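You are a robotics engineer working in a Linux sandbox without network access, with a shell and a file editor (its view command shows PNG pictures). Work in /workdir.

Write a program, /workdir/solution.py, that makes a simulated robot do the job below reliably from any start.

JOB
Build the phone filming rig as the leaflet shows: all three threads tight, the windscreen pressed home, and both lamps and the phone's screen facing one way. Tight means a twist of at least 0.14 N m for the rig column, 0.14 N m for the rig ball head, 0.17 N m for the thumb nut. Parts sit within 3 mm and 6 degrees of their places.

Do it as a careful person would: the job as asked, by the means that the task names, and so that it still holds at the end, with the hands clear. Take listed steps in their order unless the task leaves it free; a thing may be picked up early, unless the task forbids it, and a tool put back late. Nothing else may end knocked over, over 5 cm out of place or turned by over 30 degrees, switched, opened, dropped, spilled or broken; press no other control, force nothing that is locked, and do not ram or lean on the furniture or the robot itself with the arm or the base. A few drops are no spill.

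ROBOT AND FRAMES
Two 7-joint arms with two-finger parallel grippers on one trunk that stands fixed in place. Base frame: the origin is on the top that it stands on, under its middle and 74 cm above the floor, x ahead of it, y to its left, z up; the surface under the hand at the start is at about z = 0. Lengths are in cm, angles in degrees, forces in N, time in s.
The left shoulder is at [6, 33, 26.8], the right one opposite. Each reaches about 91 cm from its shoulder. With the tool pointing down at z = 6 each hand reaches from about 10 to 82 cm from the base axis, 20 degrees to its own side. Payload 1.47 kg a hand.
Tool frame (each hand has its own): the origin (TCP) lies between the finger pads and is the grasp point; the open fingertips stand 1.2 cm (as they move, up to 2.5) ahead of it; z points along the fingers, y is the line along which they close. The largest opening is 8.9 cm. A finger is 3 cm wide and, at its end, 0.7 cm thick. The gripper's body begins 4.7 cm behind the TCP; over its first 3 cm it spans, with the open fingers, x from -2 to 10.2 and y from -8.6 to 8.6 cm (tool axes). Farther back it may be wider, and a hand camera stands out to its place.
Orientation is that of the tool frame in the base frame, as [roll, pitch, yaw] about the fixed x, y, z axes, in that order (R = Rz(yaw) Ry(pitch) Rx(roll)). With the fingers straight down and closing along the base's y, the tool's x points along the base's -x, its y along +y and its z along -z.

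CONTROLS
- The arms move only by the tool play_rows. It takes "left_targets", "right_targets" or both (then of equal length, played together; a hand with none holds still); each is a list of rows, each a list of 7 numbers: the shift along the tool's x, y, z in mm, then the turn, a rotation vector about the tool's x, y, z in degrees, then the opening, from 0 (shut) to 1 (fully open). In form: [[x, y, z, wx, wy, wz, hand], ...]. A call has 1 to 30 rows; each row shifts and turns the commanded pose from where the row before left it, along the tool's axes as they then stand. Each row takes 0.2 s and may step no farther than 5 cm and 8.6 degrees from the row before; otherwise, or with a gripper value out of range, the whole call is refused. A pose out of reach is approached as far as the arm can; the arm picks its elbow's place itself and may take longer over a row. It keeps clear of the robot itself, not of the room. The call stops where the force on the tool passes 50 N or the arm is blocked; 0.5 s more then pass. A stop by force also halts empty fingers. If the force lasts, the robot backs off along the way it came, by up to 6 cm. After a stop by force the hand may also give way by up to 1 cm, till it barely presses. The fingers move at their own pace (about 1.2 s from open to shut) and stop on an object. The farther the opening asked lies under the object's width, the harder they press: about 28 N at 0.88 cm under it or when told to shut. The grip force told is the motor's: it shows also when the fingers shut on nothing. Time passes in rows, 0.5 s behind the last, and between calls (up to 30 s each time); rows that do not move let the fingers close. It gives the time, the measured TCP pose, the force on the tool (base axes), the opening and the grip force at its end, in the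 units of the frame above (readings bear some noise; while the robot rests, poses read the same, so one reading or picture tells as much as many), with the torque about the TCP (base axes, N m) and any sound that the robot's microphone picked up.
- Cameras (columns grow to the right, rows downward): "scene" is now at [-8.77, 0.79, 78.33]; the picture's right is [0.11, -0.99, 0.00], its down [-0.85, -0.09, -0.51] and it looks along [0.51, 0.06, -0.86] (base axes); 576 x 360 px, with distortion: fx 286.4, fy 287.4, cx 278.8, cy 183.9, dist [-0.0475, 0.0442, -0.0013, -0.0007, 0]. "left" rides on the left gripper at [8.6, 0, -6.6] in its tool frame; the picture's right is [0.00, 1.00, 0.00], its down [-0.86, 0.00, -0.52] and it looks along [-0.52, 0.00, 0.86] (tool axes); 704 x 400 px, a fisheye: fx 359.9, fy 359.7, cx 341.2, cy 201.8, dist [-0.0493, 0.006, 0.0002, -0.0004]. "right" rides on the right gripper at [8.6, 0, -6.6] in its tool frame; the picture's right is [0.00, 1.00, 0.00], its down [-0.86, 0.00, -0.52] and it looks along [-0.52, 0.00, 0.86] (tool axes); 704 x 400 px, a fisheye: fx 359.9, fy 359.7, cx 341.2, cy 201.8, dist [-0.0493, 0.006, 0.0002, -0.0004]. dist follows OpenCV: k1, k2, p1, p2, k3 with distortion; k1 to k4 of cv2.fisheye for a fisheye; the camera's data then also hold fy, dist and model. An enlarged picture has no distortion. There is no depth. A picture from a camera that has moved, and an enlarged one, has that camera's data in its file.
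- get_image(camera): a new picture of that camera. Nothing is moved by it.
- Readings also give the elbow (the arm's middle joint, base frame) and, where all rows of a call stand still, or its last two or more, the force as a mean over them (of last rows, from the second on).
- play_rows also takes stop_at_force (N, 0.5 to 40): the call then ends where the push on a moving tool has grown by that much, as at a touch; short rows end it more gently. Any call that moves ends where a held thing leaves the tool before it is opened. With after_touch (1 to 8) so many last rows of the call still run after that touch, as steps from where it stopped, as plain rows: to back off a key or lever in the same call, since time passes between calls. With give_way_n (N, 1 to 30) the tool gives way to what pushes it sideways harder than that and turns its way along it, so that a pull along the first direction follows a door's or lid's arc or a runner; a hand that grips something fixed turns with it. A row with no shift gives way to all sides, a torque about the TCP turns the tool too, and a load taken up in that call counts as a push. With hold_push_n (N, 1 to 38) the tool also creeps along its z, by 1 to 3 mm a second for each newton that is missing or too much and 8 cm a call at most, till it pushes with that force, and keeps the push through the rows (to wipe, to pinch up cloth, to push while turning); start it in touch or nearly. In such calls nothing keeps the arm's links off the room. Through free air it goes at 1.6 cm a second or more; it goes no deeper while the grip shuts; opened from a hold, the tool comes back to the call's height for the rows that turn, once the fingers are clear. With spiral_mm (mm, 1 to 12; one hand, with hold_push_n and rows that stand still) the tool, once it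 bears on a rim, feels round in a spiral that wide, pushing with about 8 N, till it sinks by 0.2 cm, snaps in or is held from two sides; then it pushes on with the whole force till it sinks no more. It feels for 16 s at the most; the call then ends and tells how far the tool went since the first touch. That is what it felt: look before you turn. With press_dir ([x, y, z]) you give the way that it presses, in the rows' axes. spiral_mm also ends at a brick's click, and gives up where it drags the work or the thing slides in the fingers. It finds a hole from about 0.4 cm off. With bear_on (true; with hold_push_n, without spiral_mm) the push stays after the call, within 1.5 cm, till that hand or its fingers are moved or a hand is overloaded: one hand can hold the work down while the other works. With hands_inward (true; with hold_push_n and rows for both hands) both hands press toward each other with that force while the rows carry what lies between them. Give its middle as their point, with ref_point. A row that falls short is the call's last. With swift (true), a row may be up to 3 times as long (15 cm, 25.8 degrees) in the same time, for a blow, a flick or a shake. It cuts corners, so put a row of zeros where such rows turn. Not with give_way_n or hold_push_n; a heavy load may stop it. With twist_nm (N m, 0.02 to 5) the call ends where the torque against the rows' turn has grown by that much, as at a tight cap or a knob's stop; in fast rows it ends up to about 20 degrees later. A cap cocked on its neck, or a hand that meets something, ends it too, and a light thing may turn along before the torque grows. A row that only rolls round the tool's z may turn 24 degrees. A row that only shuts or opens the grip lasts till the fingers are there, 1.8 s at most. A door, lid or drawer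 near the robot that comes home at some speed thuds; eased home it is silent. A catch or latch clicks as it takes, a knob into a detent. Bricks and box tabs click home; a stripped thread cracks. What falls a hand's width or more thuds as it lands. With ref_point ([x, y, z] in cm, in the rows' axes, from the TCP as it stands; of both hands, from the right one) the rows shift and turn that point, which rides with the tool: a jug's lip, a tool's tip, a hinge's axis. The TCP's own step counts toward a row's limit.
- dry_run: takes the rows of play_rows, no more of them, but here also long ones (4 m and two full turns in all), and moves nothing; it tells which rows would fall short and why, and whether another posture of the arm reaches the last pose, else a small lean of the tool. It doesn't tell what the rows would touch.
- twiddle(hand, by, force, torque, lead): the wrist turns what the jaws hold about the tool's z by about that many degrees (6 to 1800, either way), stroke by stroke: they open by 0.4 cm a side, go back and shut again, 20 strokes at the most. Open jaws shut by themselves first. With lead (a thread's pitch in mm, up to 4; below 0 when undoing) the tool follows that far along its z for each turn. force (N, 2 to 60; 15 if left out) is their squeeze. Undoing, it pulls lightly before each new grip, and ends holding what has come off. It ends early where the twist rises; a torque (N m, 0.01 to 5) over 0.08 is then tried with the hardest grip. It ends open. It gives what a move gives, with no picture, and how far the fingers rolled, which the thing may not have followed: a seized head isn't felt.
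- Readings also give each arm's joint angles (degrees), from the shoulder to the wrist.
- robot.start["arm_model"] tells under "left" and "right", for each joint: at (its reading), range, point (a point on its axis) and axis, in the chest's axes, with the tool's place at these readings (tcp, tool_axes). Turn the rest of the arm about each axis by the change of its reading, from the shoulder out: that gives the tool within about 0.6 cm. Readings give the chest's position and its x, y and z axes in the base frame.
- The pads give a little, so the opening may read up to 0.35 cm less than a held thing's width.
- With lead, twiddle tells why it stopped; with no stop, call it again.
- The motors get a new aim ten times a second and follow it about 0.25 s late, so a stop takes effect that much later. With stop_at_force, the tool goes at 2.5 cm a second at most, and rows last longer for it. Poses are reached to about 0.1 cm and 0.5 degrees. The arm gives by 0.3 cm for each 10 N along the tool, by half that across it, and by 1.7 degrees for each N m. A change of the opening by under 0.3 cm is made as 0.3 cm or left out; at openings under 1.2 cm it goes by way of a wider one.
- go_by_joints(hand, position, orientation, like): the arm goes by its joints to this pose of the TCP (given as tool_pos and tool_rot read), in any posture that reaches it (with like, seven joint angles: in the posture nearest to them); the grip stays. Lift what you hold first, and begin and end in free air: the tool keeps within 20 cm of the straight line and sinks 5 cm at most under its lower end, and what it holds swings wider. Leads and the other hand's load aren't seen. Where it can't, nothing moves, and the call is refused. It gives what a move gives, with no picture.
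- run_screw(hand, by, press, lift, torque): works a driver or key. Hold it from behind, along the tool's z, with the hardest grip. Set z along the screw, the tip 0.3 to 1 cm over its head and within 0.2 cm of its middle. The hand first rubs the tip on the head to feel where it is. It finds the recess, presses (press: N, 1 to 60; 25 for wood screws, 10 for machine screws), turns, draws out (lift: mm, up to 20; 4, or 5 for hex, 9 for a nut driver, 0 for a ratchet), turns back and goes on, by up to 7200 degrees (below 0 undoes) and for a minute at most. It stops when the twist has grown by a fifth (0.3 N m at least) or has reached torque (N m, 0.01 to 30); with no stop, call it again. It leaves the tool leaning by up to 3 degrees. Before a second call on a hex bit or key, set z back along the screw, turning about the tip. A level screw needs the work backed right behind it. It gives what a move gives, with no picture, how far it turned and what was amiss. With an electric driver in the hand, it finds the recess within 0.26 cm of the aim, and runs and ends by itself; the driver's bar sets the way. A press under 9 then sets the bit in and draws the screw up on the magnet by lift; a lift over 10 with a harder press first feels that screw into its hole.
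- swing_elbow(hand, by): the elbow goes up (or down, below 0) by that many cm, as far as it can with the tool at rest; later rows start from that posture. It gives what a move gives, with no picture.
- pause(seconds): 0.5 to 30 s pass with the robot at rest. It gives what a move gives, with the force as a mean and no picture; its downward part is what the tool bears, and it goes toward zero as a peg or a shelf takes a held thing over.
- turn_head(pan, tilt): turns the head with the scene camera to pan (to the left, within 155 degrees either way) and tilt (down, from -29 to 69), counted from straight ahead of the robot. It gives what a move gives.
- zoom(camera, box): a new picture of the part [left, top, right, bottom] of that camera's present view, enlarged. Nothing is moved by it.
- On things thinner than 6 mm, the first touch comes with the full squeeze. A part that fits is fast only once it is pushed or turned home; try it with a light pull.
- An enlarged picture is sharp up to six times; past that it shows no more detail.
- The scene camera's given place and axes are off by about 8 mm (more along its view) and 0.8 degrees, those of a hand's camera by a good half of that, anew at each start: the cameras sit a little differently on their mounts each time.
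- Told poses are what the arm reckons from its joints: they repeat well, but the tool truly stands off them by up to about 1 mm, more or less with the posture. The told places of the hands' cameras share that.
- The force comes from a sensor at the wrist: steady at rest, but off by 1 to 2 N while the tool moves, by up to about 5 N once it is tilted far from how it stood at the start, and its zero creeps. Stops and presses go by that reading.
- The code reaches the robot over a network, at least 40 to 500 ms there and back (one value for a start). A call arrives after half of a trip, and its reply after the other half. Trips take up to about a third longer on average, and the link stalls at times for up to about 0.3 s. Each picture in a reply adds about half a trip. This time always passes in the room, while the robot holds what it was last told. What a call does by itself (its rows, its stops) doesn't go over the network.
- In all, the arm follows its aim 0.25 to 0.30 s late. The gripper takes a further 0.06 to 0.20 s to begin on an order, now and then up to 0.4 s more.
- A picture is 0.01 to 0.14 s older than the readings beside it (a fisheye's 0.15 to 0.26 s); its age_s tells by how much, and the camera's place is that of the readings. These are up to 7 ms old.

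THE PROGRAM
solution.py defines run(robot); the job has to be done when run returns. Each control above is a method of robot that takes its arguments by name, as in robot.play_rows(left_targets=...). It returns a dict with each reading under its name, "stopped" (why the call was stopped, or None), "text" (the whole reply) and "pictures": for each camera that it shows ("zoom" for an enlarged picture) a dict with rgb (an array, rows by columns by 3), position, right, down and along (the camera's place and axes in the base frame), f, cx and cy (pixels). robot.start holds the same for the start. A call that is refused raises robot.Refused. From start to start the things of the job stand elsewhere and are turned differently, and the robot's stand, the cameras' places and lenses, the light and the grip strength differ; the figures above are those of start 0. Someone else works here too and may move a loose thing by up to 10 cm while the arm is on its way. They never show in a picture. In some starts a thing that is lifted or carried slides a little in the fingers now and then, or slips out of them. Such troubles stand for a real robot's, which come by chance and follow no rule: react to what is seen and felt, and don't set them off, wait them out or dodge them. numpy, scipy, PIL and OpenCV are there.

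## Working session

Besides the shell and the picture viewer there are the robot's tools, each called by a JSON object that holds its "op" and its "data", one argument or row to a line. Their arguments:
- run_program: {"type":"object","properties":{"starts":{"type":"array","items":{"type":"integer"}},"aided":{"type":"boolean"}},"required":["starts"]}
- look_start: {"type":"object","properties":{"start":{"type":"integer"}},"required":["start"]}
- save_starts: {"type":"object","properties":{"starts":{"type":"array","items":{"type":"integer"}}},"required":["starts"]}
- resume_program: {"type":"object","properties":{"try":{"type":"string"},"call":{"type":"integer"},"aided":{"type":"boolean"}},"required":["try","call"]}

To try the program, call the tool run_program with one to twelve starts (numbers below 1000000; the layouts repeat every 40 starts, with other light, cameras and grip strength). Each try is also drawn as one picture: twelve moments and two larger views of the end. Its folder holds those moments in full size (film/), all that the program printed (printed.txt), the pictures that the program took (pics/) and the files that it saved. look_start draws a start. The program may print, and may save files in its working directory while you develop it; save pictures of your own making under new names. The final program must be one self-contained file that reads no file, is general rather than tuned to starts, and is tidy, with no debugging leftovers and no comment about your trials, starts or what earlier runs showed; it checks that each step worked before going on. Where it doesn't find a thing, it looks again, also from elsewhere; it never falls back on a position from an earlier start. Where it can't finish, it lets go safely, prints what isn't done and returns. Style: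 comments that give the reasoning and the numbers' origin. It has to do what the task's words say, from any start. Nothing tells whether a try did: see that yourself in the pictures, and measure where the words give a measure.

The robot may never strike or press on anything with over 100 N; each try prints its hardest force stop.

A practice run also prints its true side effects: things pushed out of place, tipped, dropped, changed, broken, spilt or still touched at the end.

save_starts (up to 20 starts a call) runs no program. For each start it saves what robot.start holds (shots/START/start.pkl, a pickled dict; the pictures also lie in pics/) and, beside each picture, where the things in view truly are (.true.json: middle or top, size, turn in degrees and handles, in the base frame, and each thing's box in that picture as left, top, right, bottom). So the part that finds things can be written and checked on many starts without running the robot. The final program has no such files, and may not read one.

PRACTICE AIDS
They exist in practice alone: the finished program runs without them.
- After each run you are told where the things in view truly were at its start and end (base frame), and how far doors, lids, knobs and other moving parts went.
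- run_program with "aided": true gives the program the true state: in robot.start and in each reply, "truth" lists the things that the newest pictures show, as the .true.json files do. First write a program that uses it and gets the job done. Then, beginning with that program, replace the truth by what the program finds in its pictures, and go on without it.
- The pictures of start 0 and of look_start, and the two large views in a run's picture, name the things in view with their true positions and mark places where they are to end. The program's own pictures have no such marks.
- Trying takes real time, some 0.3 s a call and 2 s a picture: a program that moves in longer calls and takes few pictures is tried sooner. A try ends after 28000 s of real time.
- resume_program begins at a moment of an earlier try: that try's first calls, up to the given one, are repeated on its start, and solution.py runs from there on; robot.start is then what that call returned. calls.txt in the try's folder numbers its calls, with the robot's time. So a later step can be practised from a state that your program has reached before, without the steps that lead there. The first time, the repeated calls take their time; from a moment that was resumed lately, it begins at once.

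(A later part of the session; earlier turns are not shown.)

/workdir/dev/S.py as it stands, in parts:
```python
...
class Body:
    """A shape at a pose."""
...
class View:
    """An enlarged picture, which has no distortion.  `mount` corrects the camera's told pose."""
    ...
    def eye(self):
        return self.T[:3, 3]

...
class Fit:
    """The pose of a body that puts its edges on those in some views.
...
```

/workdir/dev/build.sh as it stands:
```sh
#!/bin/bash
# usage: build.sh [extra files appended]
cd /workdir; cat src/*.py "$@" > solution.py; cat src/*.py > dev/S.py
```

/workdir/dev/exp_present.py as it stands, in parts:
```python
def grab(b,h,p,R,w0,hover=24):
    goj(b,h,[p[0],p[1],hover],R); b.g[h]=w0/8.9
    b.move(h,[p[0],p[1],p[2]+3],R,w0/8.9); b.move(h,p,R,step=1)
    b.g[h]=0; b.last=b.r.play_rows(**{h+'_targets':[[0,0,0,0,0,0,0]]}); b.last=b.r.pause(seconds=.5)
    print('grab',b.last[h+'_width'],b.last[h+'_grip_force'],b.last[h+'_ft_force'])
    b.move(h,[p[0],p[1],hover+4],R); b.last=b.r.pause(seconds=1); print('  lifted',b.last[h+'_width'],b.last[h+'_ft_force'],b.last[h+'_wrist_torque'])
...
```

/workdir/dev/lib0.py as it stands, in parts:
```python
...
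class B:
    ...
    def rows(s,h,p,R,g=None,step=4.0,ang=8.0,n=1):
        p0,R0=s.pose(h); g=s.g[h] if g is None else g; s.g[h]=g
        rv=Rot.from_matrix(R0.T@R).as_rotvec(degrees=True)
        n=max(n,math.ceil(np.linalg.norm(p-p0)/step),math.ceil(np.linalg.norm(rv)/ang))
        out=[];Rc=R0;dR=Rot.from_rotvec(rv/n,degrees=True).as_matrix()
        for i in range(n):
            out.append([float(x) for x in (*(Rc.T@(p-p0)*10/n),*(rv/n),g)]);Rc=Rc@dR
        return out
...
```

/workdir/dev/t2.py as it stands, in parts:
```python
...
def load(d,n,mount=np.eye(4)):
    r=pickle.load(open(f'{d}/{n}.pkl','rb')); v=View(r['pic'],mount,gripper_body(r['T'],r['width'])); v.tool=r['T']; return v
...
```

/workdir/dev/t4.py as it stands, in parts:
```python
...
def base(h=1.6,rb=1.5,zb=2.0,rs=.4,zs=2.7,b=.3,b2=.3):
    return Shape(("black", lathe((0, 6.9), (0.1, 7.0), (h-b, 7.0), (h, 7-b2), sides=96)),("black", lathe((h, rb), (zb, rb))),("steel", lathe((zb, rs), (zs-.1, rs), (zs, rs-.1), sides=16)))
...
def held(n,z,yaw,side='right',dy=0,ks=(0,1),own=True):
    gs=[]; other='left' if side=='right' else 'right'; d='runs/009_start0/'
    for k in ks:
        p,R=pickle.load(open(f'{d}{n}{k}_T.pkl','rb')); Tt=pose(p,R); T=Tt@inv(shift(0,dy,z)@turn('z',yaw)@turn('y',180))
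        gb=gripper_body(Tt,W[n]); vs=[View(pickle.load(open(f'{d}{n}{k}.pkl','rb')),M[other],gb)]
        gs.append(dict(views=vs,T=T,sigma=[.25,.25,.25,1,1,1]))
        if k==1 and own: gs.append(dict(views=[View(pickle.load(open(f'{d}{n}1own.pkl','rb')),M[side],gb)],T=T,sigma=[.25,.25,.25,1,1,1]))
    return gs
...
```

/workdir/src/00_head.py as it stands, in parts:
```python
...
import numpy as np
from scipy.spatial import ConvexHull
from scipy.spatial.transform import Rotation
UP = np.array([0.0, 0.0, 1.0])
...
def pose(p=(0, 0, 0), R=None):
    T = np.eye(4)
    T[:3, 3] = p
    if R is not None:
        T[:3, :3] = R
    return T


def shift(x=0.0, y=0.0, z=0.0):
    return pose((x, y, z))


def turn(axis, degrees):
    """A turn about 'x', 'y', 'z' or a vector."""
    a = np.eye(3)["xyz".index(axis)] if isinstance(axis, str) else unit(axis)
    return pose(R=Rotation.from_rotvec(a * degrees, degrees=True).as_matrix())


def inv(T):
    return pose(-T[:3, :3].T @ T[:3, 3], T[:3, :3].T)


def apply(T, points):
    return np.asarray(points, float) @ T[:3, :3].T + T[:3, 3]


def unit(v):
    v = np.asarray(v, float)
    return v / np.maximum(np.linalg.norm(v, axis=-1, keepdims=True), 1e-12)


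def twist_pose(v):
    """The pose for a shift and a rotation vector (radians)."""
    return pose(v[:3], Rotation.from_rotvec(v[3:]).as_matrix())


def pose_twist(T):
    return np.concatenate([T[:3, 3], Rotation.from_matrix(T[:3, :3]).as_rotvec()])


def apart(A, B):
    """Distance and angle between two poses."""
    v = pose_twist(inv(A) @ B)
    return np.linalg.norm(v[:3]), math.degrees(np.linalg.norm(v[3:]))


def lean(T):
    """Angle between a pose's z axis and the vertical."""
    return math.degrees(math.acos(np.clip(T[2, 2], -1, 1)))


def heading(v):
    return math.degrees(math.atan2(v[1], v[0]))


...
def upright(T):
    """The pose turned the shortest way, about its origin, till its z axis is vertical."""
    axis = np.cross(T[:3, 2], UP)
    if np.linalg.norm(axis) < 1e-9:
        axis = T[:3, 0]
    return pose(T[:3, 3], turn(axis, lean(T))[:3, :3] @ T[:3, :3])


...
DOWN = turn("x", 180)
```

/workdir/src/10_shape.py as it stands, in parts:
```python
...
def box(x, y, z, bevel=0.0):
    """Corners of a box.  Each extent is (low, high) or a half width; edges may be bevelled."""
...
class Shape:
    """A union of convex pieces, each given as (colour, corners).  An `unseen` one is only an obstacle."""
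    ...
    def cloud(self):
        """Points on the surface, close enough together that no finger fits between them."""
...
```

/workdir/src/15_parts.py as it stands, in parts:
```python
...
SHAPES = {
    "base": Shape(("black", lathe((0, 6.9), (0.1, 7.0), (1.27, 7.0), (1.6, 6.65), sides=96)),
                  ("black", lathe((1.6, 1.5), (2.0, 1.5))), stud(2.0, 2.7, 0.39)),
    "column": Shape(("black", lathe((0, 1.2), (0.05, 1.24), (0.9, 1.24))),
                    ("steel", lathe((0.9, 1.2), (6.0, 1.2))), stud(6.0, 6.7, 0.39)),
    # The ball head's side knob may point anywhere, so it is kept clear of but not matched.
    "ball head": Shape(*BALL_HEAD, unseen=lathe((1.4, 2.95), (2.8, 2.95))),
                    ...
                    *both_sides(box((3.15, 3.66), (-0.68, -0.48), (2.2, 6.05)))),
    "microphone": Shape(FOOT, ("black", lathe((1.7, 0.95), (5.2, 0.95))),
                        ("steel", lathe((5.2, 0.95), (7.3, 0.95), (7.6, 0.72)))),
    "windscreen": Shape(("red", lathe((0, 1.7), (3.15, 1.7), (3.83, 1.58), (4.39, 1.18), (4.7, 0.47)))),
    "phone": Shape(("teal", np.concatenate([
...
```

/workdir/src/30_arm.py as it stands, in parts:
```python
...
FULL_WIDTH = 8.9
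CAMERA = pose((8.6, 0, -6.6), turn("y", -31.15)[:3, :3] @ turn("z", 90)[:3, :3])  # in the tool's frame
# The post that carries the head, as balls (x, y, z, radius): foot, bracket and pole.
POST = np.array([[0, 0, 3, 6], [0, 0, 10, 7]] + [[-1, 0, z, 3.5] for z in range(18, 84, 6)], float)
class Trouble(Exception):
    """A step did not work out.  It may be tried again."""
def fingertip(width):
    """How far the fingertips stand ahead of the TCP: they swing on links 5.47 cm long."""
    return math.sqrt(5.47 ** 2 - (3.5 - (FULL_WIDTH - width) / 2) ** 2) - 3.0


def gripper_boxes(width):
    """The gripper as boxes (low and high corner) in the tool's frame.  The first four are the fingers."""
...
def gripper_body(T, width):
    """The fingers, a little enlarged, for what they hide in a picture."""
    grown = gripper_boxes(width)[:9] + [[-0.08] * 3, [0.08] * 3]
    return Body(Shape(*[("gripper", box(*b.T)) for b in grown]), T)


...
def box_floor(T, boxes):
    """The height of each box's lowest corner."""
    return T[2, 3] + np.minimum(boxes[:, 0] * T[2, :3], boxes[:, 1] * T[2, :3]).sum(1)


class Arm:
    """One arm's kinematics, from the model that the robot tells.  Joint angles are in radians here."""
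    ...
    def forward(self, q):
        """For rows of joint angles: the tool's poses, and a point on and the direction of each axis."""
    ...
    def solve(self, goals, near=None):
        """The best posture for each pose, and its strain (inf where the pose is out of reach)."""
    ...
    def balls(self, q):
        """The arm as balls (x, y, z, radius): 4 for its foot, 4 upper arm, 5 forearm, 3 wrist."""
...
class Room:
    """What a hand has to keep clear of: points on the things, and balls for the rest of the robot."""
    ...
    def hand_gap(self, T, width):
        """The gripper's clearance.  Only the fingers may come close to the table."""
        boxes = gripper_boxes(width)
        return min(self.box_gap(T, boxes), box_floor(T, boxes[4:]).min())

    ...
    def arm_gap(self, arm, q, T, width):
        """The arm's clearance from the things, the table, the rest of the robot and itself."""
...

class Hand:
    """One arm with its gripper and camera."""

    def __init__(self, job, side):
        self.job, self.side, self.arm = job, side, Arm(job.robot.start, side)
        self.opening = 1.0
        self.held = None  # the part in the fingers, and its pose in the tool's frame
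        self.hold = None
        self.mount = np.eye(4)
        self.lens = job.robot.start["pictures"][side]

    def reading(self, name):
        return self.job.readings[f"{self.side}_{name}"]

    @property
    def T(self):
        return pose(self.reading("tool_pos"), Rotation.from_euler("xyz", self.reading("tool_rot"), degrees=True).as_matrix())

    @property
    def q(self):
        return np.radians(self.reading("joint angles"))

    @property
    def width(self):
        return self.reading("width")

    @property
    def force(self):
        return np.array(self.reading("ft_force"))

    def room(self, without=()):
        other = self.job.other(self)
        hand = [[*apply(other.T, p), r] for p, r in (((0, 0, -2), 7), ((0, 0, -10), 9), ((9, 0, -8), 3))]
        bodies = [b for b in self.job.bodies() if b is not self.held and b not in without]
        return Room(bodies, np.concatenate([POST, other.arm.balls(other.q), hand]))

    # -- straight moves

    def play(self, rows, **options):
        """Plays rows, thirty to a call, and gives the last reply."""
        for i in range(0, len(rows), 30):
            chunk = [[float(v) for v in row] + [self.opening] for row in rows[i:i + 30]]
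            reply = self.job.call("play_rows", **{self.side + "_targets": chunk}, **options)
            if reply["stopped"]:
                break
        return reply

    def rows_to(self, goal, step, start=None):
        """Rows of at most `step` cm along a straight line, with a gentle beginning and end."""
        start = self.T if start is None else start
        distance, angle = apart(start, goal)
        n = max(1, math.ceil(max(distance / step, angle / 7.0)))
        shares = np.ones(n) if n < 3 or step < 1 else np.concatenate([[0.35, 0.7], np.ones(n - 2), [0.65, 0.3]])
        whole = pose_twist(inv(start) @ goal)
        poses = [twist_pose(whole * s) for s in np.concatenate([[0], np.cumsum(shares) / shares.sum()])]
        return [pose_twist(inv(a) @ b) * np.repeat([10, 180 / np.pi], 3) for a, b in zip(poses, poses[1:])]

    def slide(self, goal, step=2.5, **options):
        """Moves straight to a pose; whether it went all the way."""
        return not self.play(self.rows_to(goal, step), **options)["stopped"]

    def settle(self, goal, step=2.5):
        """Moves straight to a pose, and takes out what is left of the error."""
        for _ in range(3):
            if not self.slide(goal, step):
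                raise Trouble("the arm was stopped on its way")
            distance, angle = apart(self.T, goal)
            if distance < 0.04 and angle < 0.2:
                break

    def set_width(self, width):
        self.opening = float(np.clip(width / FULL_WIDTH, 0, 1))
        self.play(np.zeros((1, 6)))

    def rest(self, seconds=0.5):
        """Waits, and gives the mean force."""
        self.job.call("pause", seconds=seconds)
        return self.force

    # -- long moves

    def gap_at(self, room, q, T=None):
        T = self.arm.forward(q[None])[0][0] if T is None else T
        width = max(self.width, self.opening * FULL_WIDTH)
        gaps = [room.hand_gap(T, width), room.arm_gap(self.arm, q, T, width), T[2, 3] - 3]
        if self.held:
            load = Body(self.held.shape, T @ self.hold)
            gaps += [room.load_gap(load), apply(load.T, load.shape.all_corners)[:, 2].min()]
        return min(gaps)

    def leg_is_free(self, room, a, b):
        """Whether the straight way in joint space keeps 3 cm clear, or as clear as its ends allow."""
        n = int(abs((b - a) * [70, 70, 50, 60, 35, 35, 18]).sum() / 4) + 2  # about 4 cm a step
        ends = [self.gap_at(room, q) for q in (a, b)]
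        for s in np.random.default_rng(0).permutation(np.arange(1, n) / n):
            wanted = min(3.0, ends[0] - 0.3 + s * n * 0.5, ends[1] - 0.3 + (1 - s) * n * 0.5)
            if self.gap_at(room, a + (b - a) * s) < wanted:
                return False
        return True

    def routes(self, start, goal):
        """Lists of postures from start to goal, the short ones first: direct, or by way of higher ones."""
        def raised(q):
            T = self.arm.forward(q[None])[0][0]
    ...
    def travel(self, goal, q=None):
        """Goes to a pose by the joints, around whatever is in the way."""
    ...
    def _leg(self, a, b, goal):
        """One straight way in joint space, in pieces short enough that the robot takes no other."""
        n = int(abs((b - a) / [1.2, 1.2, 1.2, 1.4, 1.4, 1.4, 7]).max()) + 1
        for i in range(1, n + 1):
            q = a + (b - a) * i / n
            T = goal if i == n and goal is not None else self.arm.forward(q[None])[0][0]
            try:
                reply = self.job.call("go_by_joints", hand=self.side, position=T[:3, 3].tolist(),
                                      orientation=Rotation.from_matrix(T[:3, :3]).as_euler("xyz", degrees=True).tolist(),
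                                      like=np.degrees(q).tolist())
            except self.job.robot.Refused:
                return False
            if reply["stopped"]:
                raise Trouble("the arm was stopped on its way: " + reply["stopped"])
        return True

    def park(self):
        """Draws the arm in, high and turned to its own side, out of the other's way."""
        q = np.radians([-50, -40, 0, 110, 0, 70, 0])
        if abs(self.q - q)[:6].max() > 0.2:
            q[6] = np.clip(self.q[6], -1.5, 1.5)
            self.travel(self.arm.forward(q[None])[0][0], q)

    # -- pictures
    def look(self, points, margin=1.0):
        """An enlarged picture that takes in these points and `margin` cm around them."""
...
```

View /workdir/dev/v.png

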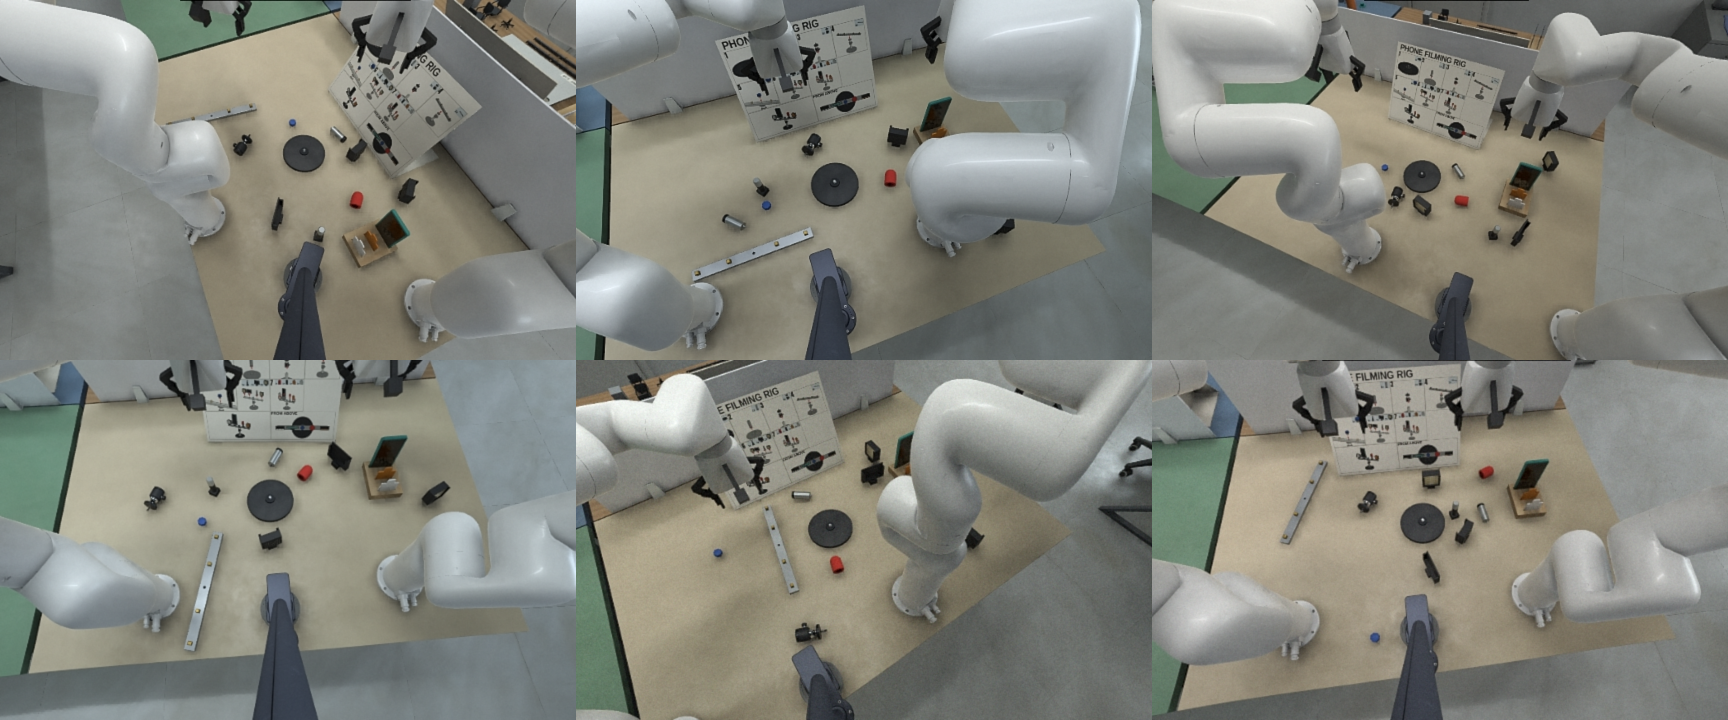

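```bash
cd /workdir && python3 - <<'E'
p='/workdir/src/30_arm.py'; s=open(p).read()
a=s.index('class Hand:'); b=s.index('    # -- long moves')
s=s[:a]+'''class Hand:
    """One arm with its gripper and camera."""

    def __init__(self, job, side):
        self.job, self.side, self.arm = job, side, Arm(job.robot.start, side)
        self.opening = 1.0
        self.held = None  # the part in the fingers
        self.hold = None  # its pose in the tool's frame
        self.mount = np.eye(4)  # how the camera truly sits against its told pose
        self.lens = job.robot.start["pictures"][side]
        # The tool's pose is followed row by row and renewed with each picture, since a picture's
        # told pose is steadier than the readings.  `bias` is what the readings differ from it by.
        self.bias = np.zeros(3)
        self.T = self.told()

    def reading(self, name):
        return self.job.readings[f"{self.side}_{name}"]

    def told(self):
        return pose(self.bias + self.reading("tool_pos"),
                    Rotation.from_euler("xyz", self.reading("tool_rot"), degrees=True).as_matrix())

    @property
    def q(self):
        return np.radians(self.reading("joint angles"))

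    @property
    def width(self):
        return self.reading("width")

    @property
    def force(self):
        return np.array(self.reading("ft_force"))

    def room(self, without=()):
        """All that this hand has to avoid.  The other arm is parked whenever this one works."""
        other = self.job.other(self)
        q = PARKED if other.may_park else other.q
        T = other.arm.forward(q[None])[0][0]
        hand = [[*apply(T, p), r] for p, r in (((0, 0, -2), 7), ((0, 0, -9), 11))]
        bodies = [b for b in self.job.bodies() if b is not self.held and b not in without]
        return Room(bodies, np.concatenate([POST, other.arm.balls(q), hand]))

    def command(self, name, expected=None, **arguments):
        """Calls a control that moves the tool, and keeps track of the tool and its load."""
        reply = self.job.call(name, **arguments)
        self.T = self.told()
        if expected is not None and not reply["stopped"]:
            distance, angle = apart(self.T, expected)
            if distance < 0.25 and angle < 0.6:
                self.T = expected
        if self.held:
            self.held.T = self.T @ self.hold
        return reply

    # -- straight moves

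    def play(self, rows, **options):
        """Plays rows, thirty to a call, and gives the last reply."""
        for i in range(0, len(rows), 30):
            chunk, expected = np.array(rows[i:i + 30], float), self.T
            for row in chunk:
                expected = expected @ twist_pose(row / ROW_UNITS)
            options[self.side + "_targets"] = [row + [self.opening] for row in chunk.tolist()]
            reply = self.command("play_rows", None if "hold_push_n" in options else expected, **options)
            if reply["stopped"]:
                break
        return reply

    def rows_to(self, goal, step):
        """Rows of at most `step` cm along a straight line, with a gentle beginning and end."""
        distance, angle = apart(self.T, goal)
        n = max(1, math.ceil(max(distance / step, angle / 7.0)))
        shares = np.ones(n) if n < 3 or step < 1 else np.concatenate([[0.35, 0.7], np.ones(n - 2), [0.65, 0.3]])
        whole = pose_twist(inv(self.T) @ goal)
        poses = [twist_pose(whole * s) for s in np.concatenate([[0], np.cumsum(shares) / shares.sum()])]
        return [pose_twist(inv(a) @ b) * ROW_UNITS for a, b in zip(poses, poses[1:])]

    def slide(self, goal, step=2.0, **options):
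        """Moves straight to a pose; whether it went all the way."""
        return not self.play(self.rows_to(goal, step), **options)["stopped"]

    def go(self, goal, step=2.0):
        if not self.slide(goal, step):
            raise Trouble("the arm was stopped on its way")

    def set_width(self, width):
        self.opening = float(np.clip(width / FULL_WIDTH, 0, 1))
        self.play(np.zeros((1, 6)))

    def rest(self, seconds=0.5):
        """Waits, and gives the mean force."""
        self.job.call("pause", seconds=seconds)
        return self.force

'''+s[b:]
s=s.replace('''                reply = self.job.call("go_by_joints", hand=self.side, position=T[:3, 3].tolist(),
                                      orientation=Rotation.from_matrix(T[:3, :3]).as_euler("xyz", degrees=True).tolist(),
                                      like=np.degrees(q).tolist())''','''                reply = self.command("go_by_joints", hand=self.side, position=(T[:3, 3] - self.bias).tolist(),
                                     orientation=Rotation.from_matrix(T[:3, :3]).as_euler("xyz", degrees=True).tolist(),
                                     like=np.degrees(q).tolist())''')
s=s.replace('''        q = np.radians([-50, -40, 0, 110, 0, 70, 0])
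        if abs(self.q - q)[:6].max() > 0.2:
            q[6] = np.clip(self.q[6], -1.5, 1.5)
            self.travel(self.arm.forward(q[None])[0][0], q)
''','''        if abs(self.q - PARKED)[:6].max() > 0.2:
            q = np.append(PARKED[:6], np.clip(self.q[6], -1.5, 1.5))
            self.travel(self.arm.forward(q[None])[0][0], q)
''')
s=s.replace('''        if self.held:
            self.held.T = self.T @ self.hold
        return View(picture["pictures"]["zoom"], self.mount, gripper_body(self.T, self.width))
''','''        view = View(picture["pictures"]["zoom"], self.mount)
        self.T = view.told @ inv(CAMERA)
        self.bias += 0.3 * (self.T - self.told())[:3, 3]
        if self.held:
            self.held.T = self.T @ self.hold
        view.gripper = gripper_body(self.T, self.width)
        return view
''')
s=s.replace('''CAMERA = pose((8.6, 0, -6.6),''','''ROW_UNITS = np.repeat([10, 180 / np.pi], 3)  # rows are in mm and degrees
PARKED = np.radians([-50, -40, 0, 110, 0, 70, 0])
CAMERA = pose((8.65, 0, -6.62),''')
s=s.replace('''        q = PARKED if other.may_park else other.q
''','''        q = PARKED if planning else other.q
''').replace('''    def room(self, without=()):
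        """All that this hand has to avoid.  The other arm is parked whenever this one works."""''','''    def room(self, without=(), planning=False):
        """All that this hand has to avoid.  A plan counts on the other arm being parked by then."""''')
open(p,'w').write(s)
E
cat > src/40_calib.py <<'E'


def calibrate(hand, base, others):
    """Finds how the hand's camera sits on its mount, and with it the base's place.

    The base's disc is seen from two heights and three sides.  Only the true mount puts it at one
    and the same place, flat on the table, in all of these pictures.
    """
    middle = np.array([0, 0, 1.0])
    outward, seen = heading(base.T[:3, 3] - hand.arm.shoulder), []
    for x, y, z, yaw in ((0, 0, 24, -120), (0, 0, 24, 0), (0, 0, 24, 120), (0, 0, 13, 120), (0, 0, 13, 0),
                         (0, 0, 13, -120), (-6, 6, 17, 0), (0, -6, 17, 0)):
        try:
            hand.travel(shift(*base.T[:2, 3], z) @ turn("z", outward) @ shift(x, y) @ turn("z", yaw) @ DOWN)
        except Trouble:
            continue
        view = hand.look(apply(base.T, base.shape.all_corners), 1.5)
        fit = Fit([view], base, others, base.T, [0.9, 0.9, 0.7, 1, 1, 0.001])
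        if fit.quality > 0.6:
            T = inv(view.told) @ fit.T
            seen.append((view.told, apply(T, middle), T[:3, 2]))
    if len(seen) < 4:
        raise Trouble("the base can't be seen well enough")

    def misfit(x):
        # Each term over its spread: 0.3 mm and 0.3 degrees for a picture, 4 mm and 0.45 degrees for the mount.
        cameras = [(told @ twist_pose(x[:6]), point, normal) for told, point, normal in seen]
        return np.concatenate([(apply(T, point) - middle - [*x[6:], 0]) / 0.03 for T, point, _ in cameras]
                              + [(T[:3, :3] @ normal)[:2] / 0.005 for T, _, normal in cameras]
                              + [x[:3] / 0.4, x[3:6] / 0.008])

    x = least_squares(misfit, [0] * 6 + list(base.T[:2, 3]), loss="soft_l1", f_scale=2).x
    hand.mount, base.T = twist_pose(x[:6]), shift(*x[6:])
    note("calibrated", hand.side, len(seen), x[:3], np.degrees(x[3:6]), x[6:], abs(misfit(x)).max())
E
sed -i 's/^from scipy.spatial import ConvexHull/from scipy.optimize import least_squares\n&/' src/00_head.py
cat > src/45_grips.py <<'E'


# ---------------------------------------------------------------- where to grip, and with which hand

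class Grip:
    """A way to hold a part: the tool's pose in the part's frame, and the part's width there."""

    def __init__(self, T, width, spare, cost):
        self.T, self.width, self.cost = T, width, cost
        self.open = min(width + spare, FULL_WIDTH)  # the opening on the way there and back


# Where the jaws can close on a part: a point that the pads are to cover, the axis of closing, the
# width there, how far the fingertips may reach past the point, and a cost for the poorer ones.
HANDLES = {
    "column": [((0, 0, 4.6), "y", 2.4, 1.2, 0)],
    "ball head": [((0, 0, 5.75), "y", 3.95, 1.5, 0)],
    "bar": [((0, 0, 0.8), "y", 2.8, 0.5, 0), ((-2.5, 0, 0.8), "y", 2.8, 0.5, 1), ((2.5, 0, 0.8), "y", 2.8, 0.5, 1)],
    "nut": [((0, 0, 1.45), "y", 2.4, 0.8, 0)],
    "lamp": [((0, 0.1, 5.2), "x", 5.8, 1.0, 0), ((0, 0.1, 5.2), "y", 2.2, 1.0, 0.5)],
    "cradle": [((0, 0.69, 5.8), "y", 0.42, 1.0, 0), ((0, 0.1, 5.2), "x", 8.1, 1.0, 3)],
    "microphone": [((0, 0, 6.0), "y", 1.9, 1.2, 0)],
    "windscreen": [((0, 0, 2.6), "y", 3.4, 1.0, 0)],
    "phone": [((0, 0, 13.0), "y", 0.86, 1.2, 0)],
    "filter": [((0, 0, 5.6), "y", 0.3, 0.6, 0)],
}
ROUND = ("column", "ball head", "nut", "windscreen")
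# The turns about its z axis after which a part is the same again.
SPINS = {**{kind: range(0, 360, 30) for kind in ROUND}, "microphone": (0, 90, 180, 270), "bar": (0, 180),
         "filter": (0, 180), "lamp": (0,), "cradle": (0,), "phone": (0,)}


class Part(Body):
    def __init__(self, name, T):
        self.name, self.kind = name, "filter" if "filter" in name else name.rstrip(" 12")
        super().__init__(SHAPES[name.rstrip(" 12")], T)
        self.spins = [turn("z", a) for a in SPINS.get(self.kind, (0,))]
        self.fitted = False  # whether it is on the rig


def grips_for(part, T):
    """The grips that a part offers at the pose T: jaws level, and the tool at most 65 degrees from vertical."""
    grips = []
    spins = part.spins
    if part.kind in ROUND and abs(T[2, 2]) < 0.7:
        spins = [turn("z", heading(T[2, :2]))]  # it lies: the one spin that makes its y axis level
    for (point, axis, width, depth, cost), spin in itertools.product(HANDLES[part.kind], spins):
        for sign in (1, -1) if len(spins) == 1 else (1,):
            closing = sign * (T @ spin)[:3, "xy".index(axis)]
            if abs(closing[2]) > 0.26:
                continue
            down = unit(closing * closing[2] - UP)
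            level = pose(apply(T @ spin, point), np.column_stack([np.cross(closing, down), closing, down]))
            for tilt in (0, -25, 25, -35, 35, -45, 45, -55, 55, -65, 65):
                tool = level @ turn("y", tilt) @ shift(z=depth - fingertip(width))
                # The fingers stay 1.5 mm off the table, as long as enough of the pads still covers the point.
                back = max(0.15 - box_floor(tool, gripper_boxes(width)[:2]).min(), 0) / -tool[2, 2]
                if back < depth + 0.1:
                    grips.append(Grip(inv(T) @ tool @ shift(z=-back), width, 1.2 if width < 1 else 1.8, cost))
    return grips


def retreat(part, grip):
    """How far the tool has to back along its z axis till the open fingers are clear of the part."""
    c = apply(inv(grip.T), part.shape.cloud())
    between = (abs(c[:, 0]) < 2.2) & (abs(c[:, 1]) < grip.open / 2 + 2)
    return fingertip(grip.open) - c[between, 2].min() + 1.0


class Move:
    """A plan: one hand takes a part by a grip and brings it to a goal."""

    def __init__(self, hand, grip, goal, cost, q):
        self.hand, self.grip, self.goal, self.cost, self.q = hand, grip, goal, cost, q


def stances(hand, room, part, poses, grips):
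    """What it costs a hand to hold the part at each pose by the grip beside it, and the arm's postures."""
    cost, q = np.full(len(grips), np.inf), np.zeros((len(grips), 7))
    for i, (T, grip) in enumerate(zip(poses, grips)):
        tool = T @ grip.T
        if tool[2, 2] > -0.4 or box_floor(tool, gripper_boxes(grip.width)[:4]).min() < 0.1:
            continue
        wide, narrow = room.hand_gap(tool, grip.open), room.hand_gap(tool, grip.width)
        if wide > 0.15 and narrow > 0.15:
            gap = min(wide, room.hand_gap(tool @ shift(z=-3), grip.open), room.hand_gap(tool @ shift(z=-7), grip.open))
            if gap > 0.15:
                cost[i] = 2 * max(1 - gap / 2.5, 0) ** 2
    good = np.nonzero(np.isfinite(cost))[0]
    if len(good):
        q[good], strain = hand.arm.solve([poses[i] @ grips[i].T for i in good])
        cost[good] += strain
    return cost, q


def plan_move(job, part, start, goals, upright_tool=False):
    """The easiest move that brings the part from `start` to one of the goals, or None."""
    grips = grips_for(part, start)
    if upright_tool:
        grips = [g for g in grips if (goals[0] @ g.T)[2, 2] < -0.995]
    else:
        grips = [g for g in grips if (goals[0] @ g.T)[2, 2] < -0.4]
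    options = []
    for hand in job.hands:
        room = hand.room(without=[part], planning=True)
        take, q_take = stances(hand, room, part, [start] * len(grips), grips)
        best = [i for i in np.argsort(take)[:max(4, 48 // len(goals))] if np.isfinite(take[i])]
        pairs = list(itertools.product(best, goals))
        give, q_give = stances(hand, room, part, [T for _, T in pairs], [grips[i] for i, _ in pairs])
        for (i, goal), cost, q in zip(pairs, give, q_give):
            tilts = (start @ grips[i].T)[2, 2] + (goal @ grips[i].T)[2, 2] + 2
            total = take[i] + cost + grips[i].cost + 2 * tilts + 0.1 * abs(q - q_take[i]).max()
            if np.isfinite(total):
                options.append((Move(hand, grips[i], goal, total, (q_take[i], q)), room))
    for move, room in sorted(options, key=lambda o: o[0].cost):
        if all(room.arm_gap(move.hand.arm, q, T @ move.grip.T, move.grip.open) > 1.0
               for q, T in zip(move.q, (start, move.goal))):
            return move
    return None
E
cat > src/60_handle.py <<'E'


# ---------------------------------------------------------------- taking, carrying and letting go

def corners(*bodies):
    return np.concatenate([apply(b.T, b.shape.all_corners) for b in bodies])


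def measure(job, body, views, sigma):
    """Fits a thing that rests somewhere.  `sigma`: along the table, upward, in lean and in yaw."""
    along, up, tilt, yaw = sigma
    others = [b for b in job.bodies() if b is not body]
    return Fit(views, body, others, pose(body.middle()), [along, along, up, tilt, tilt, yaw])


def take(job, part, move):
    """Grips a part, after two more looks at it on the way in, and lifts it."""
    hand, grip = move.hand, move.grip
    job.other(hand).park()
    hand.set_width(grip.open)
    back, views = retreat(part, grip), []
    hand.travel(part.T @ grip.T @ shift(z=-back - 5))
    for extra in (5, 0):
        hand.go(part.T @ grip.T @ shift(z=-back - extra))
        views.append(hand.look(corners(part), 1.5))
        fit = measure(job, part, views, (0.5, 0.1, 0.5, 3) if extra else (0.15, 0.1, 0.5, 1.5))
        note("take", part.name, fit)
        if fit.quality < 0.5:
            raise Trouble("the part isn't where it was")
        part.T = fit.T
    hand.go(part.T @ grip.T @ shift(z=-back))
    if not hand.slide(part.T @ grip.T, 0.5, stop_at_force=5):
        raise Trouble("the fingers met something")
    hand.set_width(0)
    note("width", hand.width, hand.reading("grip_force"), hand.rest())
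    hand.held, hand.hold = part, inv(hand.T) @ part.T
    hand.go(shift(z=3) @ hand.T, 0.6)
    note("lifted", hand.width, hand.rest())
    check_hold(job, hand)


def check_hold(job, hand, view=None):
    """Measures how the part sits in the fingers."""
    part = hand.held
    view = view or hand.look(corners(part), 1.5)
    pads = hand.T @ shift(z=fingertip(hand.width) - 1)
    others = [b for b in job.bodies() if b is not part]
    fit = Fit([view], part, others, pads, [0.15, 0.1, 0.15, 0.7, 1.5, 0.7])
    note("hold", part.name, fit)
    part.T, hand.hold = fit.T, inv(hand.T) @ fit.T


def let_go(hand, grip):
    part = hand.held
    hand.set_width(grip.open)
    hand.held = None
    hand.go(hand.T @ shift(z=-retreat(part, grip) - 1), 1.0)


def put_down(job, move):
    """Stands the held part on the table."""
    hand = move.hand
    part = hand.held
    hand.travel(shift(z=5) @ move.goal @ inv(hand.hold))
    check_hold(job, hand)
    goal = move.goal @ inv(hand.hold)
    hand.go(shift(z=0.6) @ goal)
    touched = not hand.slide(shift(z=-0.5) @ goal, 0.05, stop_at_force=2.5)
    note("put down", touched, (hand.T - goal)[:3, 3], hand.rest())
    let_go(hand, move.grip)
    part.T = move.goal
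    fit = measure(job, part, [hand.look(corners(part), 1.5)], (0.3, 0.1, 0.5, 3))
    note("stands", part.name, fit)
    part.T = fit.T


def line_up(job, move, receiver, seat, height):
    """Brings the held part to `height` cm above its seat, both being measured with the same camera."""
    hand = move.hand
    part, spin = hand.held, inv(receiver.T @ seat) @ move.goal
    hand.travel(shift(z=height + 3) @ move.goal @ inv(hand.hold) @ shift(x=-5))
    views = []
    for i in range(3):
        views.append(hand.look(corners(part, Body(part.shape, receiver.T @ seat)), 4))
        fit = measure(job, receiver, views[:1] + views[1:][-1:], (0.2, 0.1, 0.3, 1))
        note("receiver", receiver.name, fit)
        receiver.T = fit.T
        check_hold(job, hand, views[-1] if i else None)
        goal = shift(z=height) @ upright(receiver.T) @ seat @ spin @ inv(hand.hold)
        note("off", pose_twist(inv(hand.T) @ goal) * ROW_UNITS)
        if i == 0:
            hand.go(shift(z=3) @ goal)
        hand.go(goal)
E
cat > dev/devlib.py <<'E'

import pickle,base64,zlib
def note(*a):
    o=[]
    for x in a:
        if isinstance(x,Fit): o.append('q%.2f n%d '%(x.quality,x.count)+(str(np.concatenate([x.moved[:3],np.degrees(x.moved[3:])]).round(2)) if hasattr(x,'moved') else ''))
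        elif isinstance(x,np.ndarray): o.append(str(x.round(2)))
        elif isinstance(x,float): o.append('%.2f'%x)
        else: o.append(str(x))
    print('[%d %.0f]'%(DEV['n'],DEV['t']),' '.join(' '.join(o).split()))
DEV=dict(n=0,t=0)
class Job:
    def __init__(s,robot):
        s.robot=robot; s.readings=dict(robot.start); s.parts={}; s.fixed=[]; s.hands=[Hand(s,h) for h in('left','right')]
    def other(s,h): return s.hands[h is s.hands[0]]
    def bodies(s): return list(s.parts.values())+s.fixed
    def call(s,name,**kw):
        try: r=getattr(s.robot,name)(**kw)
        except s.robot.Refused as e: note('REFUSED',name,e); raise
        DEV['n']+=1
        if 'left_tool_pos' in r: s.readings=r; DEV['t']=r['t']
        if r.get('stopped'): note('stopped:',r['stopped'])
        if 'pictures' in r and 'zoom' in r['pictures']:
            s.pic=r['pictures']['zoom']; h=s.hands[kw['camera']=='right']
            pickle.dump(dict(pic={k:v for k,v in s.pic.items() if k!='rgb'},jpg=cv2.imencode('.jpg',s.pic['rgb'][...,::-1],[1,95])[1],T=h.T,width=h.width,side=h.side,mount=h.mount,
                parts={n:p.T for n,p in s.parts.items()},held=h.held and h.held.name),open('p%04d.pkl'%DEV['n'],'wb'))
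        return r
def checkpoint(job,name):
    d=dict(n=DEV['n'],start={k:v for k,v in job.robot.start.items() if k in('arm_model','chest position','chest axes')},lens={h.side:{k:(v if k!='rgb' else v.shape) for k,v in h.lens.items()} for h in job.hands},
        readings={k:v for k,v in job.readings.items() if k not in('pictures','truth','text','arm_model')},
        parts={n:(p.T,p.fitted) for n,p in job.parts.items()},fixed=[(list(zip(b.shape.colours,b.shape.corners)),b.T) for b in job.fixed],
        hands=[dict(T=h.T,bias=h.bias,mount=h.mount,opening=h.opening,hold=h.hold,held=h.held and h.held.name) for h in job.hands],extra=getattr(job,'extra',None))
    pickle.dump(d,open('ck_%s.pkl'%name,'wb')); note('checkpoint',name)
def restore(robot,blob):
    d=pickle.loads(zlib.decompress(base64.b64decode(blob)))
    class Rb:
        def __getattr__(s,k): return getattr(robot,k)
    rb=Rb(); rb.start={**d['readings'],**d['start'],'pictures':{s:{**l,'rgb':np.zeros(l['rgb'],np.uint8)} for s,l in d['lens'].items()}}
    job=Job(rb); DEV['n']=d['n']; job.extra=d['extra']
    for n,(T,f) in d['parts'].items(): job.parts[n]=Part(n,T); job.parts[n].fitted=f
    job.fixed=[Body(Shape(*p),T) for p,T in d['fixed']]
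    for h,s in zip(job.hands,d['hands']): h.__dict__.update(s); h.held=s['held'] and job.parts[s['held']]
    return job
NAMES={'cross bar':'bar','video lamp':'lamp','white lamp filter':'white filter','orange lamp filter':'orange filter','phone cradle':'cradle','teal phone':'phone','rig microphone':'microphone','rig column':'column','rig ball head':'ball head','thumb nut':'nut','foam windscreen':'windscreen','weighted rig base':'base'}
def from_truth(job,truth):
    for t in truth:
        if t['name']=='leaflet':
            if t['centre'][0]<85:
                job.fixed.append(Body(Shape(('paper',np.array([[x,y,z] for x in(-21,21) for y,z in((-9.65,0),(9.65,0),(3.7,26.5))]))),shift(*t['centre'][:2])@turn('z',t['yaw'])))
            continue
        n=NAMES[t['name']]; sh=SHAPES[n]
        if n=='lamp': n='lamp 2' if 'lamp 1' in job.parts else 'lamp 1'
        R=turn('z',t['yaw'])@turn('x',t['tilt'])
        mid=sh.middle+([0,0,0] if n!='ball head' else [0,0,0])
        T=pose(t['centre'])@R@shift(*-mid)
        if n=='ball head': T=T@shift(-.45,0,0)
        job.parts[n]=Part(n,T)
    job.fixed.append(Body(Shape(('wood',box(4.8,6,(0,2.6)))),job.parts['orange filter'].T@shift(0,.5,-1.6)))
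E
cat > dev/ck.sh <<'E'
#!/bin/bash
# ck.sh checkpoint.pkl -> dev/blob.py
python3 -c "
import sys,base64,zlib,pickle
b=open('$1','rb').read(); print('call',pickle.loads(b)['n'])
open('/workdir/dev/blob.py','w').write('BLOB=%r\n'%base64.b64encode(zlib.compress(b)))"
E
chmod +x dev/ck.sh
cat > dev/e1.py <<'E'
def run(robot):
    job=Job(robot); from_truth(job,robot.start['truth']); P=job.parts; L,R=job.hands
    for n in('column','ball head','windscreen'): note(n,P[n].T[:3,3],heading(P[n].T[:3,2]))
    P['windscreen'].T=pose([26,2.8,1.7])@turn('z',155)@turn('y',90)@shift(z=-2.35)
    L.park(); R.park()
    for h in job.hands: calibrate(h,P['base'],[]); h.park()
    checkpoint(job,'cal')
    for n,xy in(('column',(22,18)),('ball head',(47,26)),('windscreen',(22,-2))):
        p=P[n]; m=plan_move(job,p,p.T,[shift(*xy)@s for s in p.spins]); note(n,m.hand.side,m.cost,np.degrees(m.q[0]),np.degrees(m.q[1]),lean(p.T@m.grip.T),lean(m.goal@m.grip.T))
        take(job,p,m); put_down(job,m)
    checkpoint(job,'stood')
    p=P['column']; seat=shift(z=2.0)
    m=plan_move(job,p,p.T,[P['base'].T@seat@s for s in p.spins],True); take(job,p,m); line_up(job,m,P['base'],seat,1.5)
    checkpoint(job,'hover')
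E
cat > dev/offl.py <<'E'
import sys; sys.path.insert(0,'/workdir/dev')
import glob
exec(''.join(open(f).read() for f in sorted(glob.glob('/workdir/src/*.py')))+open('/workdir/dev/devlib.py').read())
import time
ALL=pickle.load(open('/workdir/dev/allT.pkl','rb'))
class FakeRobot:
    class Refused(Exception): pass
    def __init__(s,n): s.start=pickle.load(open(f'/workdir/shots/{n}/start.pkl','rb'))
E
cat > dev/t7.py <<'E'
from offl import *
job=Job(FakeRobot(0)); from_truth(job,ALL[0]); P=job.parts
P['windscreen'].T=pose([26,2.8,1.7])@turn('z',155)@turn('y',90)@shift(z=-2.35)
for n,xy in(('column',(22,18)),('ball head',(47,26)),('windscreen',(22,-2))):
    t=time.time(); p=P[n]; note(p.T[:3,3],heading(p.T[:3,2]),len(grips_for(p,p.T))); m=plan_move(job,p,p.T,[shift(*xy)@s for s in p.spins])
    note(n,m.hand.side,m.cost,np.degrees(m.q[0]),np.degrees(m.q[1]),lean(p.T@m.grip.T),lean(m.goal@m.grip.T),(p.T@m.grip.T)[:3,3],(m.goal@m.grip.T)[:3,3],time.time()-t); p.T=m.goal
p=P['column']; m=plan_move(job,p,p.T,[P['base'].T@shift(z=2)@s for s in p.spins],True); note(m.hand.side,m.cost,np.degrees(m.q[0]),np.degrees(m.q[1]))
E
python3 dev/t7.py
```

```text
[0 0] [51.52 11.02 1.2 ] 117.00 10
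[0 0] column right 1.90 [ 56.8 61.81 -1.39 55.29 -21.07 76.53 -53.56] [ 49.55 60.63 2.19 68.07 44.13 99.81 -141.26] 155.00 115.00 [49.04 15.89 3.06] [23.86 18. 5.47] 0.49
[0 0] [45.57 31.19 1.69] 67.00 22
[0 0] ball head left 1.95 [-17.63 27.22 -0.34 117.37 29.16 63.32 29.23] [ 3.2090e+01 2.6960e+01 8.0000e-02 1.1814e+02 -4.3810e+01 7.4650e+01 1.4988e+02] 145.00 128.00 [48.09 37.13 3.01] [47. 25.02 6.51] 0.22
[0 0] [28.13 1.81 1.7 ] 155.00 22
[0 0] windscreen right 2.71 [ 76.38 17.61 0.32 134.07 -48.94 48.31 -38.45] [ 39.4 31.48 1.05 117.87 32.2 79.68 -160.03] 145.00 125.00 [24.92 3.3 3.05] [23.35 -2. 3.54] 0.38
[0 0] right 0.06 [ 7.2530e+01 2.5440e+01 7.0000e-02 1.1297e+02 -4.0000e-02 4.1590e+01 1.2630e+01] [ 5.0760e+01 1.7310e+01 -4.0000e-02 1.2142e+02 2.0000e-02 4.1280e+01 -9.2800e+00]
```

```bash
cd /workdir && sed -i 's/^import pickle,base64,zlib/&\nnp.set_printoptions(suppress=True,linewidth=200)/' dev/devlib.py && dev/build.sh dev/devlib.py dev/e1.py
```

```text
(no output)
```

{"op": "run_program", "data": {
  "starts": [0],
  "aided": true
}}

```text
start 0: the program ran to its end; ended at 262 s after 176 calls; force stops 0; side effects: vr column is still touched; picture: runs/011_start0/film.png
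truly, at the start (base frame, cm): cross bar middle [36.6, 45.3, 1.2], turned 174.0 degrees; video lamp middle [40.8, -16.7, 3.4], turned -48.0 degrees; white lamp filter middle [37.0, -29.0, 4.8], turned -90.0 degrees; video lamp middle [50.4, -5.0, 3.4], turned 101.0 degrees; orange lamp filter middle [41.0, -29.0, 4.8], turned -90.0 degrees; phone cradle middle [31.1, -31.3, 3.5], turned 33.0 degrees; teal phone middle [45.5, -29.0, 8.0], turned -90.0 degrees; rig microphone middle [23.9, -14.5, 3.8], turned 164.0 degrees; rig column middle [50.0, 14.0, 1.2], turned -153.0 degrees; rig ball head middle [46.7, 35.0, 1.9], turned 157.0 degrees; thumb nut middle [34.0, 28.3, 1.1], turned -29.0 degrees; foam windscreen middle [26.0, 2.8, 1.7], turned 155.0 degrees; leaflet middle [68.6, -2.3, 13.3], turned -90.0 degrees; weighted rig base middle [37.5, 5.5, 1.4], turned -90.0 degrees
truly, at the end (base frame, cm): cross bar middle [36.6, 45.3, 1.2], turned 174.0 degrees; video lamp middle [40.8, -16.7, 3.4], turned -48.0 degrees; white lamp filter middle [37.0, -29.0, 4.8], turned -90.0 degrees; video lamp middle [50.4, -5.0, 3.4], turned 101.0 degrees; orange lamp filter middle [41.0, -29.0, 4.8], turned -90.0 degrees; phone cradle middle [31.1, -31.3, 3.5], turned 33.0 degrees; teal phone middle [45.5, -29.0, 8.0], turned -90.0 degrees; rig microphone middle [23.9, -14.5, 3.8], turned 164.0 degrees; rig column middle [37.6, 5.6, 6.8], turned -90.0 degrees; rig ball head middle [46.6, 26.1, 4.0], turned 173.0 degrees; thumb nut middle [34.0, 28.3, 1.1], turned -29.0 degrees; foam windscreen middle [21.9, -2.0, 2.4], turned 0.0 degrees; weighted rig base middle [37.5, 5.5, 1.4], turned -90.0 degrees; leaflet middle [68.6, -2.3, 13.3], turned -90.0 degrees
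 -0.1 -0.13 0.08]
[86 134] ball head left 1.95 [-17.63 27.22 -0.34 117.37 29.16 63.32 29.23] [ 32.09 26.96 0.08 118.14 -43.81 74.65 149.88] 145.00 128.00
[93 146] take ball head q0.93 n242 [ 0.02 0.19 0.08 0.22 -0.09 0.26]
[96 149] take ball head q0.91 n453 [-0. 0.01 0. 0.05 -0.02 0.05]
[100 155] width 3.96 27.70 [-0.7 0.6 0.4]
[102 158] lifted 3.96 [-0.2 0.1 -1.2]
[104 160] hold ball head q1.00 n117 [ 0. 0.02 0.07 -0.04 -0.59 -0.1 ]
[108 166] hold ball head q0.98 n130 [-0. -0.01 0. 0.04 0.08 0.02]
[110 171] stopped: stopped in row 12 (left hand): the force on the tool changed by as much as was asked; the commanded pose now lies on the row's line, as far along as the tool got
[111 172] put down True [ 0. -0.04 0.09] [ 0. 0. -0.1]
[115 177] stands ball head q0.96 n223 [ 0.03 -0.03 0.04 0.11 0.07 -0.16]
[115 177] windscreen right 2.69 [ 76.38 17.61 0.32 134.07 -48.94 48.31 -38.45] [ 39.4 31.48 1.05 117.87 32.2 79.68 -160.03] 145.00 125.00
[124 192] take windscreen q1.00 n168 [ 0.11 0.12 0.12 0.01 0. -0.22]
[127 196] take windscreen q1.00 n325 [-0.03 0. 0.01 0.04 0.08 0.04]
[131 202] width 1.96 27.80 [-0.1 0.1 1.9]
[133 206] lifted 1.96 [ 0.5 -0.3 -0.7]
[135 207] hold windscreen q0.52 n47 [ 0.03 -0.02 0.01 0.04 -0.06 0.05]
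[139 214] hold windscreen q0.43 n44 [-0.01 0.01 0.04 0. 0.72 0. ]
[141 219] stopped: stopped in row 15 (right hand): the force on the tool changed by as much as was asked; the commanded pose now lies on the row's line, as far along as the tool got
[142 220] put down True [-0.03 0.01 0.07] [-0.3 0. 0.3]
[146 225] stands windscreen q1.00 n160 [-0.01 0.08 0.08 -0.1 -0.05 0.27]
[146 225] checkpoint stood
[152 234] take column q0.93 n200 [ 0.07 -0.01 0.04 0.16 -0.02 0.09]
[155 238] take column q0.90 n413 [-0.01 0. -0.01 0.01 -0.02 0.06]
[159 244] width 2.36 27.60 [-0.1 0. 0. ]
[161 247] lifted 2.36 [-0.1 0.1 -0.7]
[163 248] hold column q1.00 n148 [ 0.04 0.02 -0.06 -0.13 0.02 -0. ]
[166 252] receiver base q0.99 n158 [-0.01 0.03 0.01 0. 0.01 0.01]
[168 253] hold column q0.98 n128 [ 0.01 -0. -0.01 -0.01 -0.02 -0. ]
[168 253] off [49. 0.37 29.86 0.24 -0.07 0.29]
[172 258] receiver base q0.98 n295 [-0.01 -0.01 0.02 0.06 -0.05 -0. ]
[172 258] hold column q0.98 n45 [ 0.03 -0. -0.01 -0.04 0.26 -0. ]
[172 258] off [ 1.4 -0.52 0.02 -0.13 -0.02 -0.27]
[175 261] receiver base q0.99 n289 [ 0. -0.01 0.01 0.09 -0.08 -0.04]
[175 261] hold column q1.00 n42 [-0. -0. 0. 0.07 0.01 -0.01]
[175 261] off [ 0.47 0.07 -0.28 -0.19 -0.05 -0.23]
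[176 262] checkpoint hover
```

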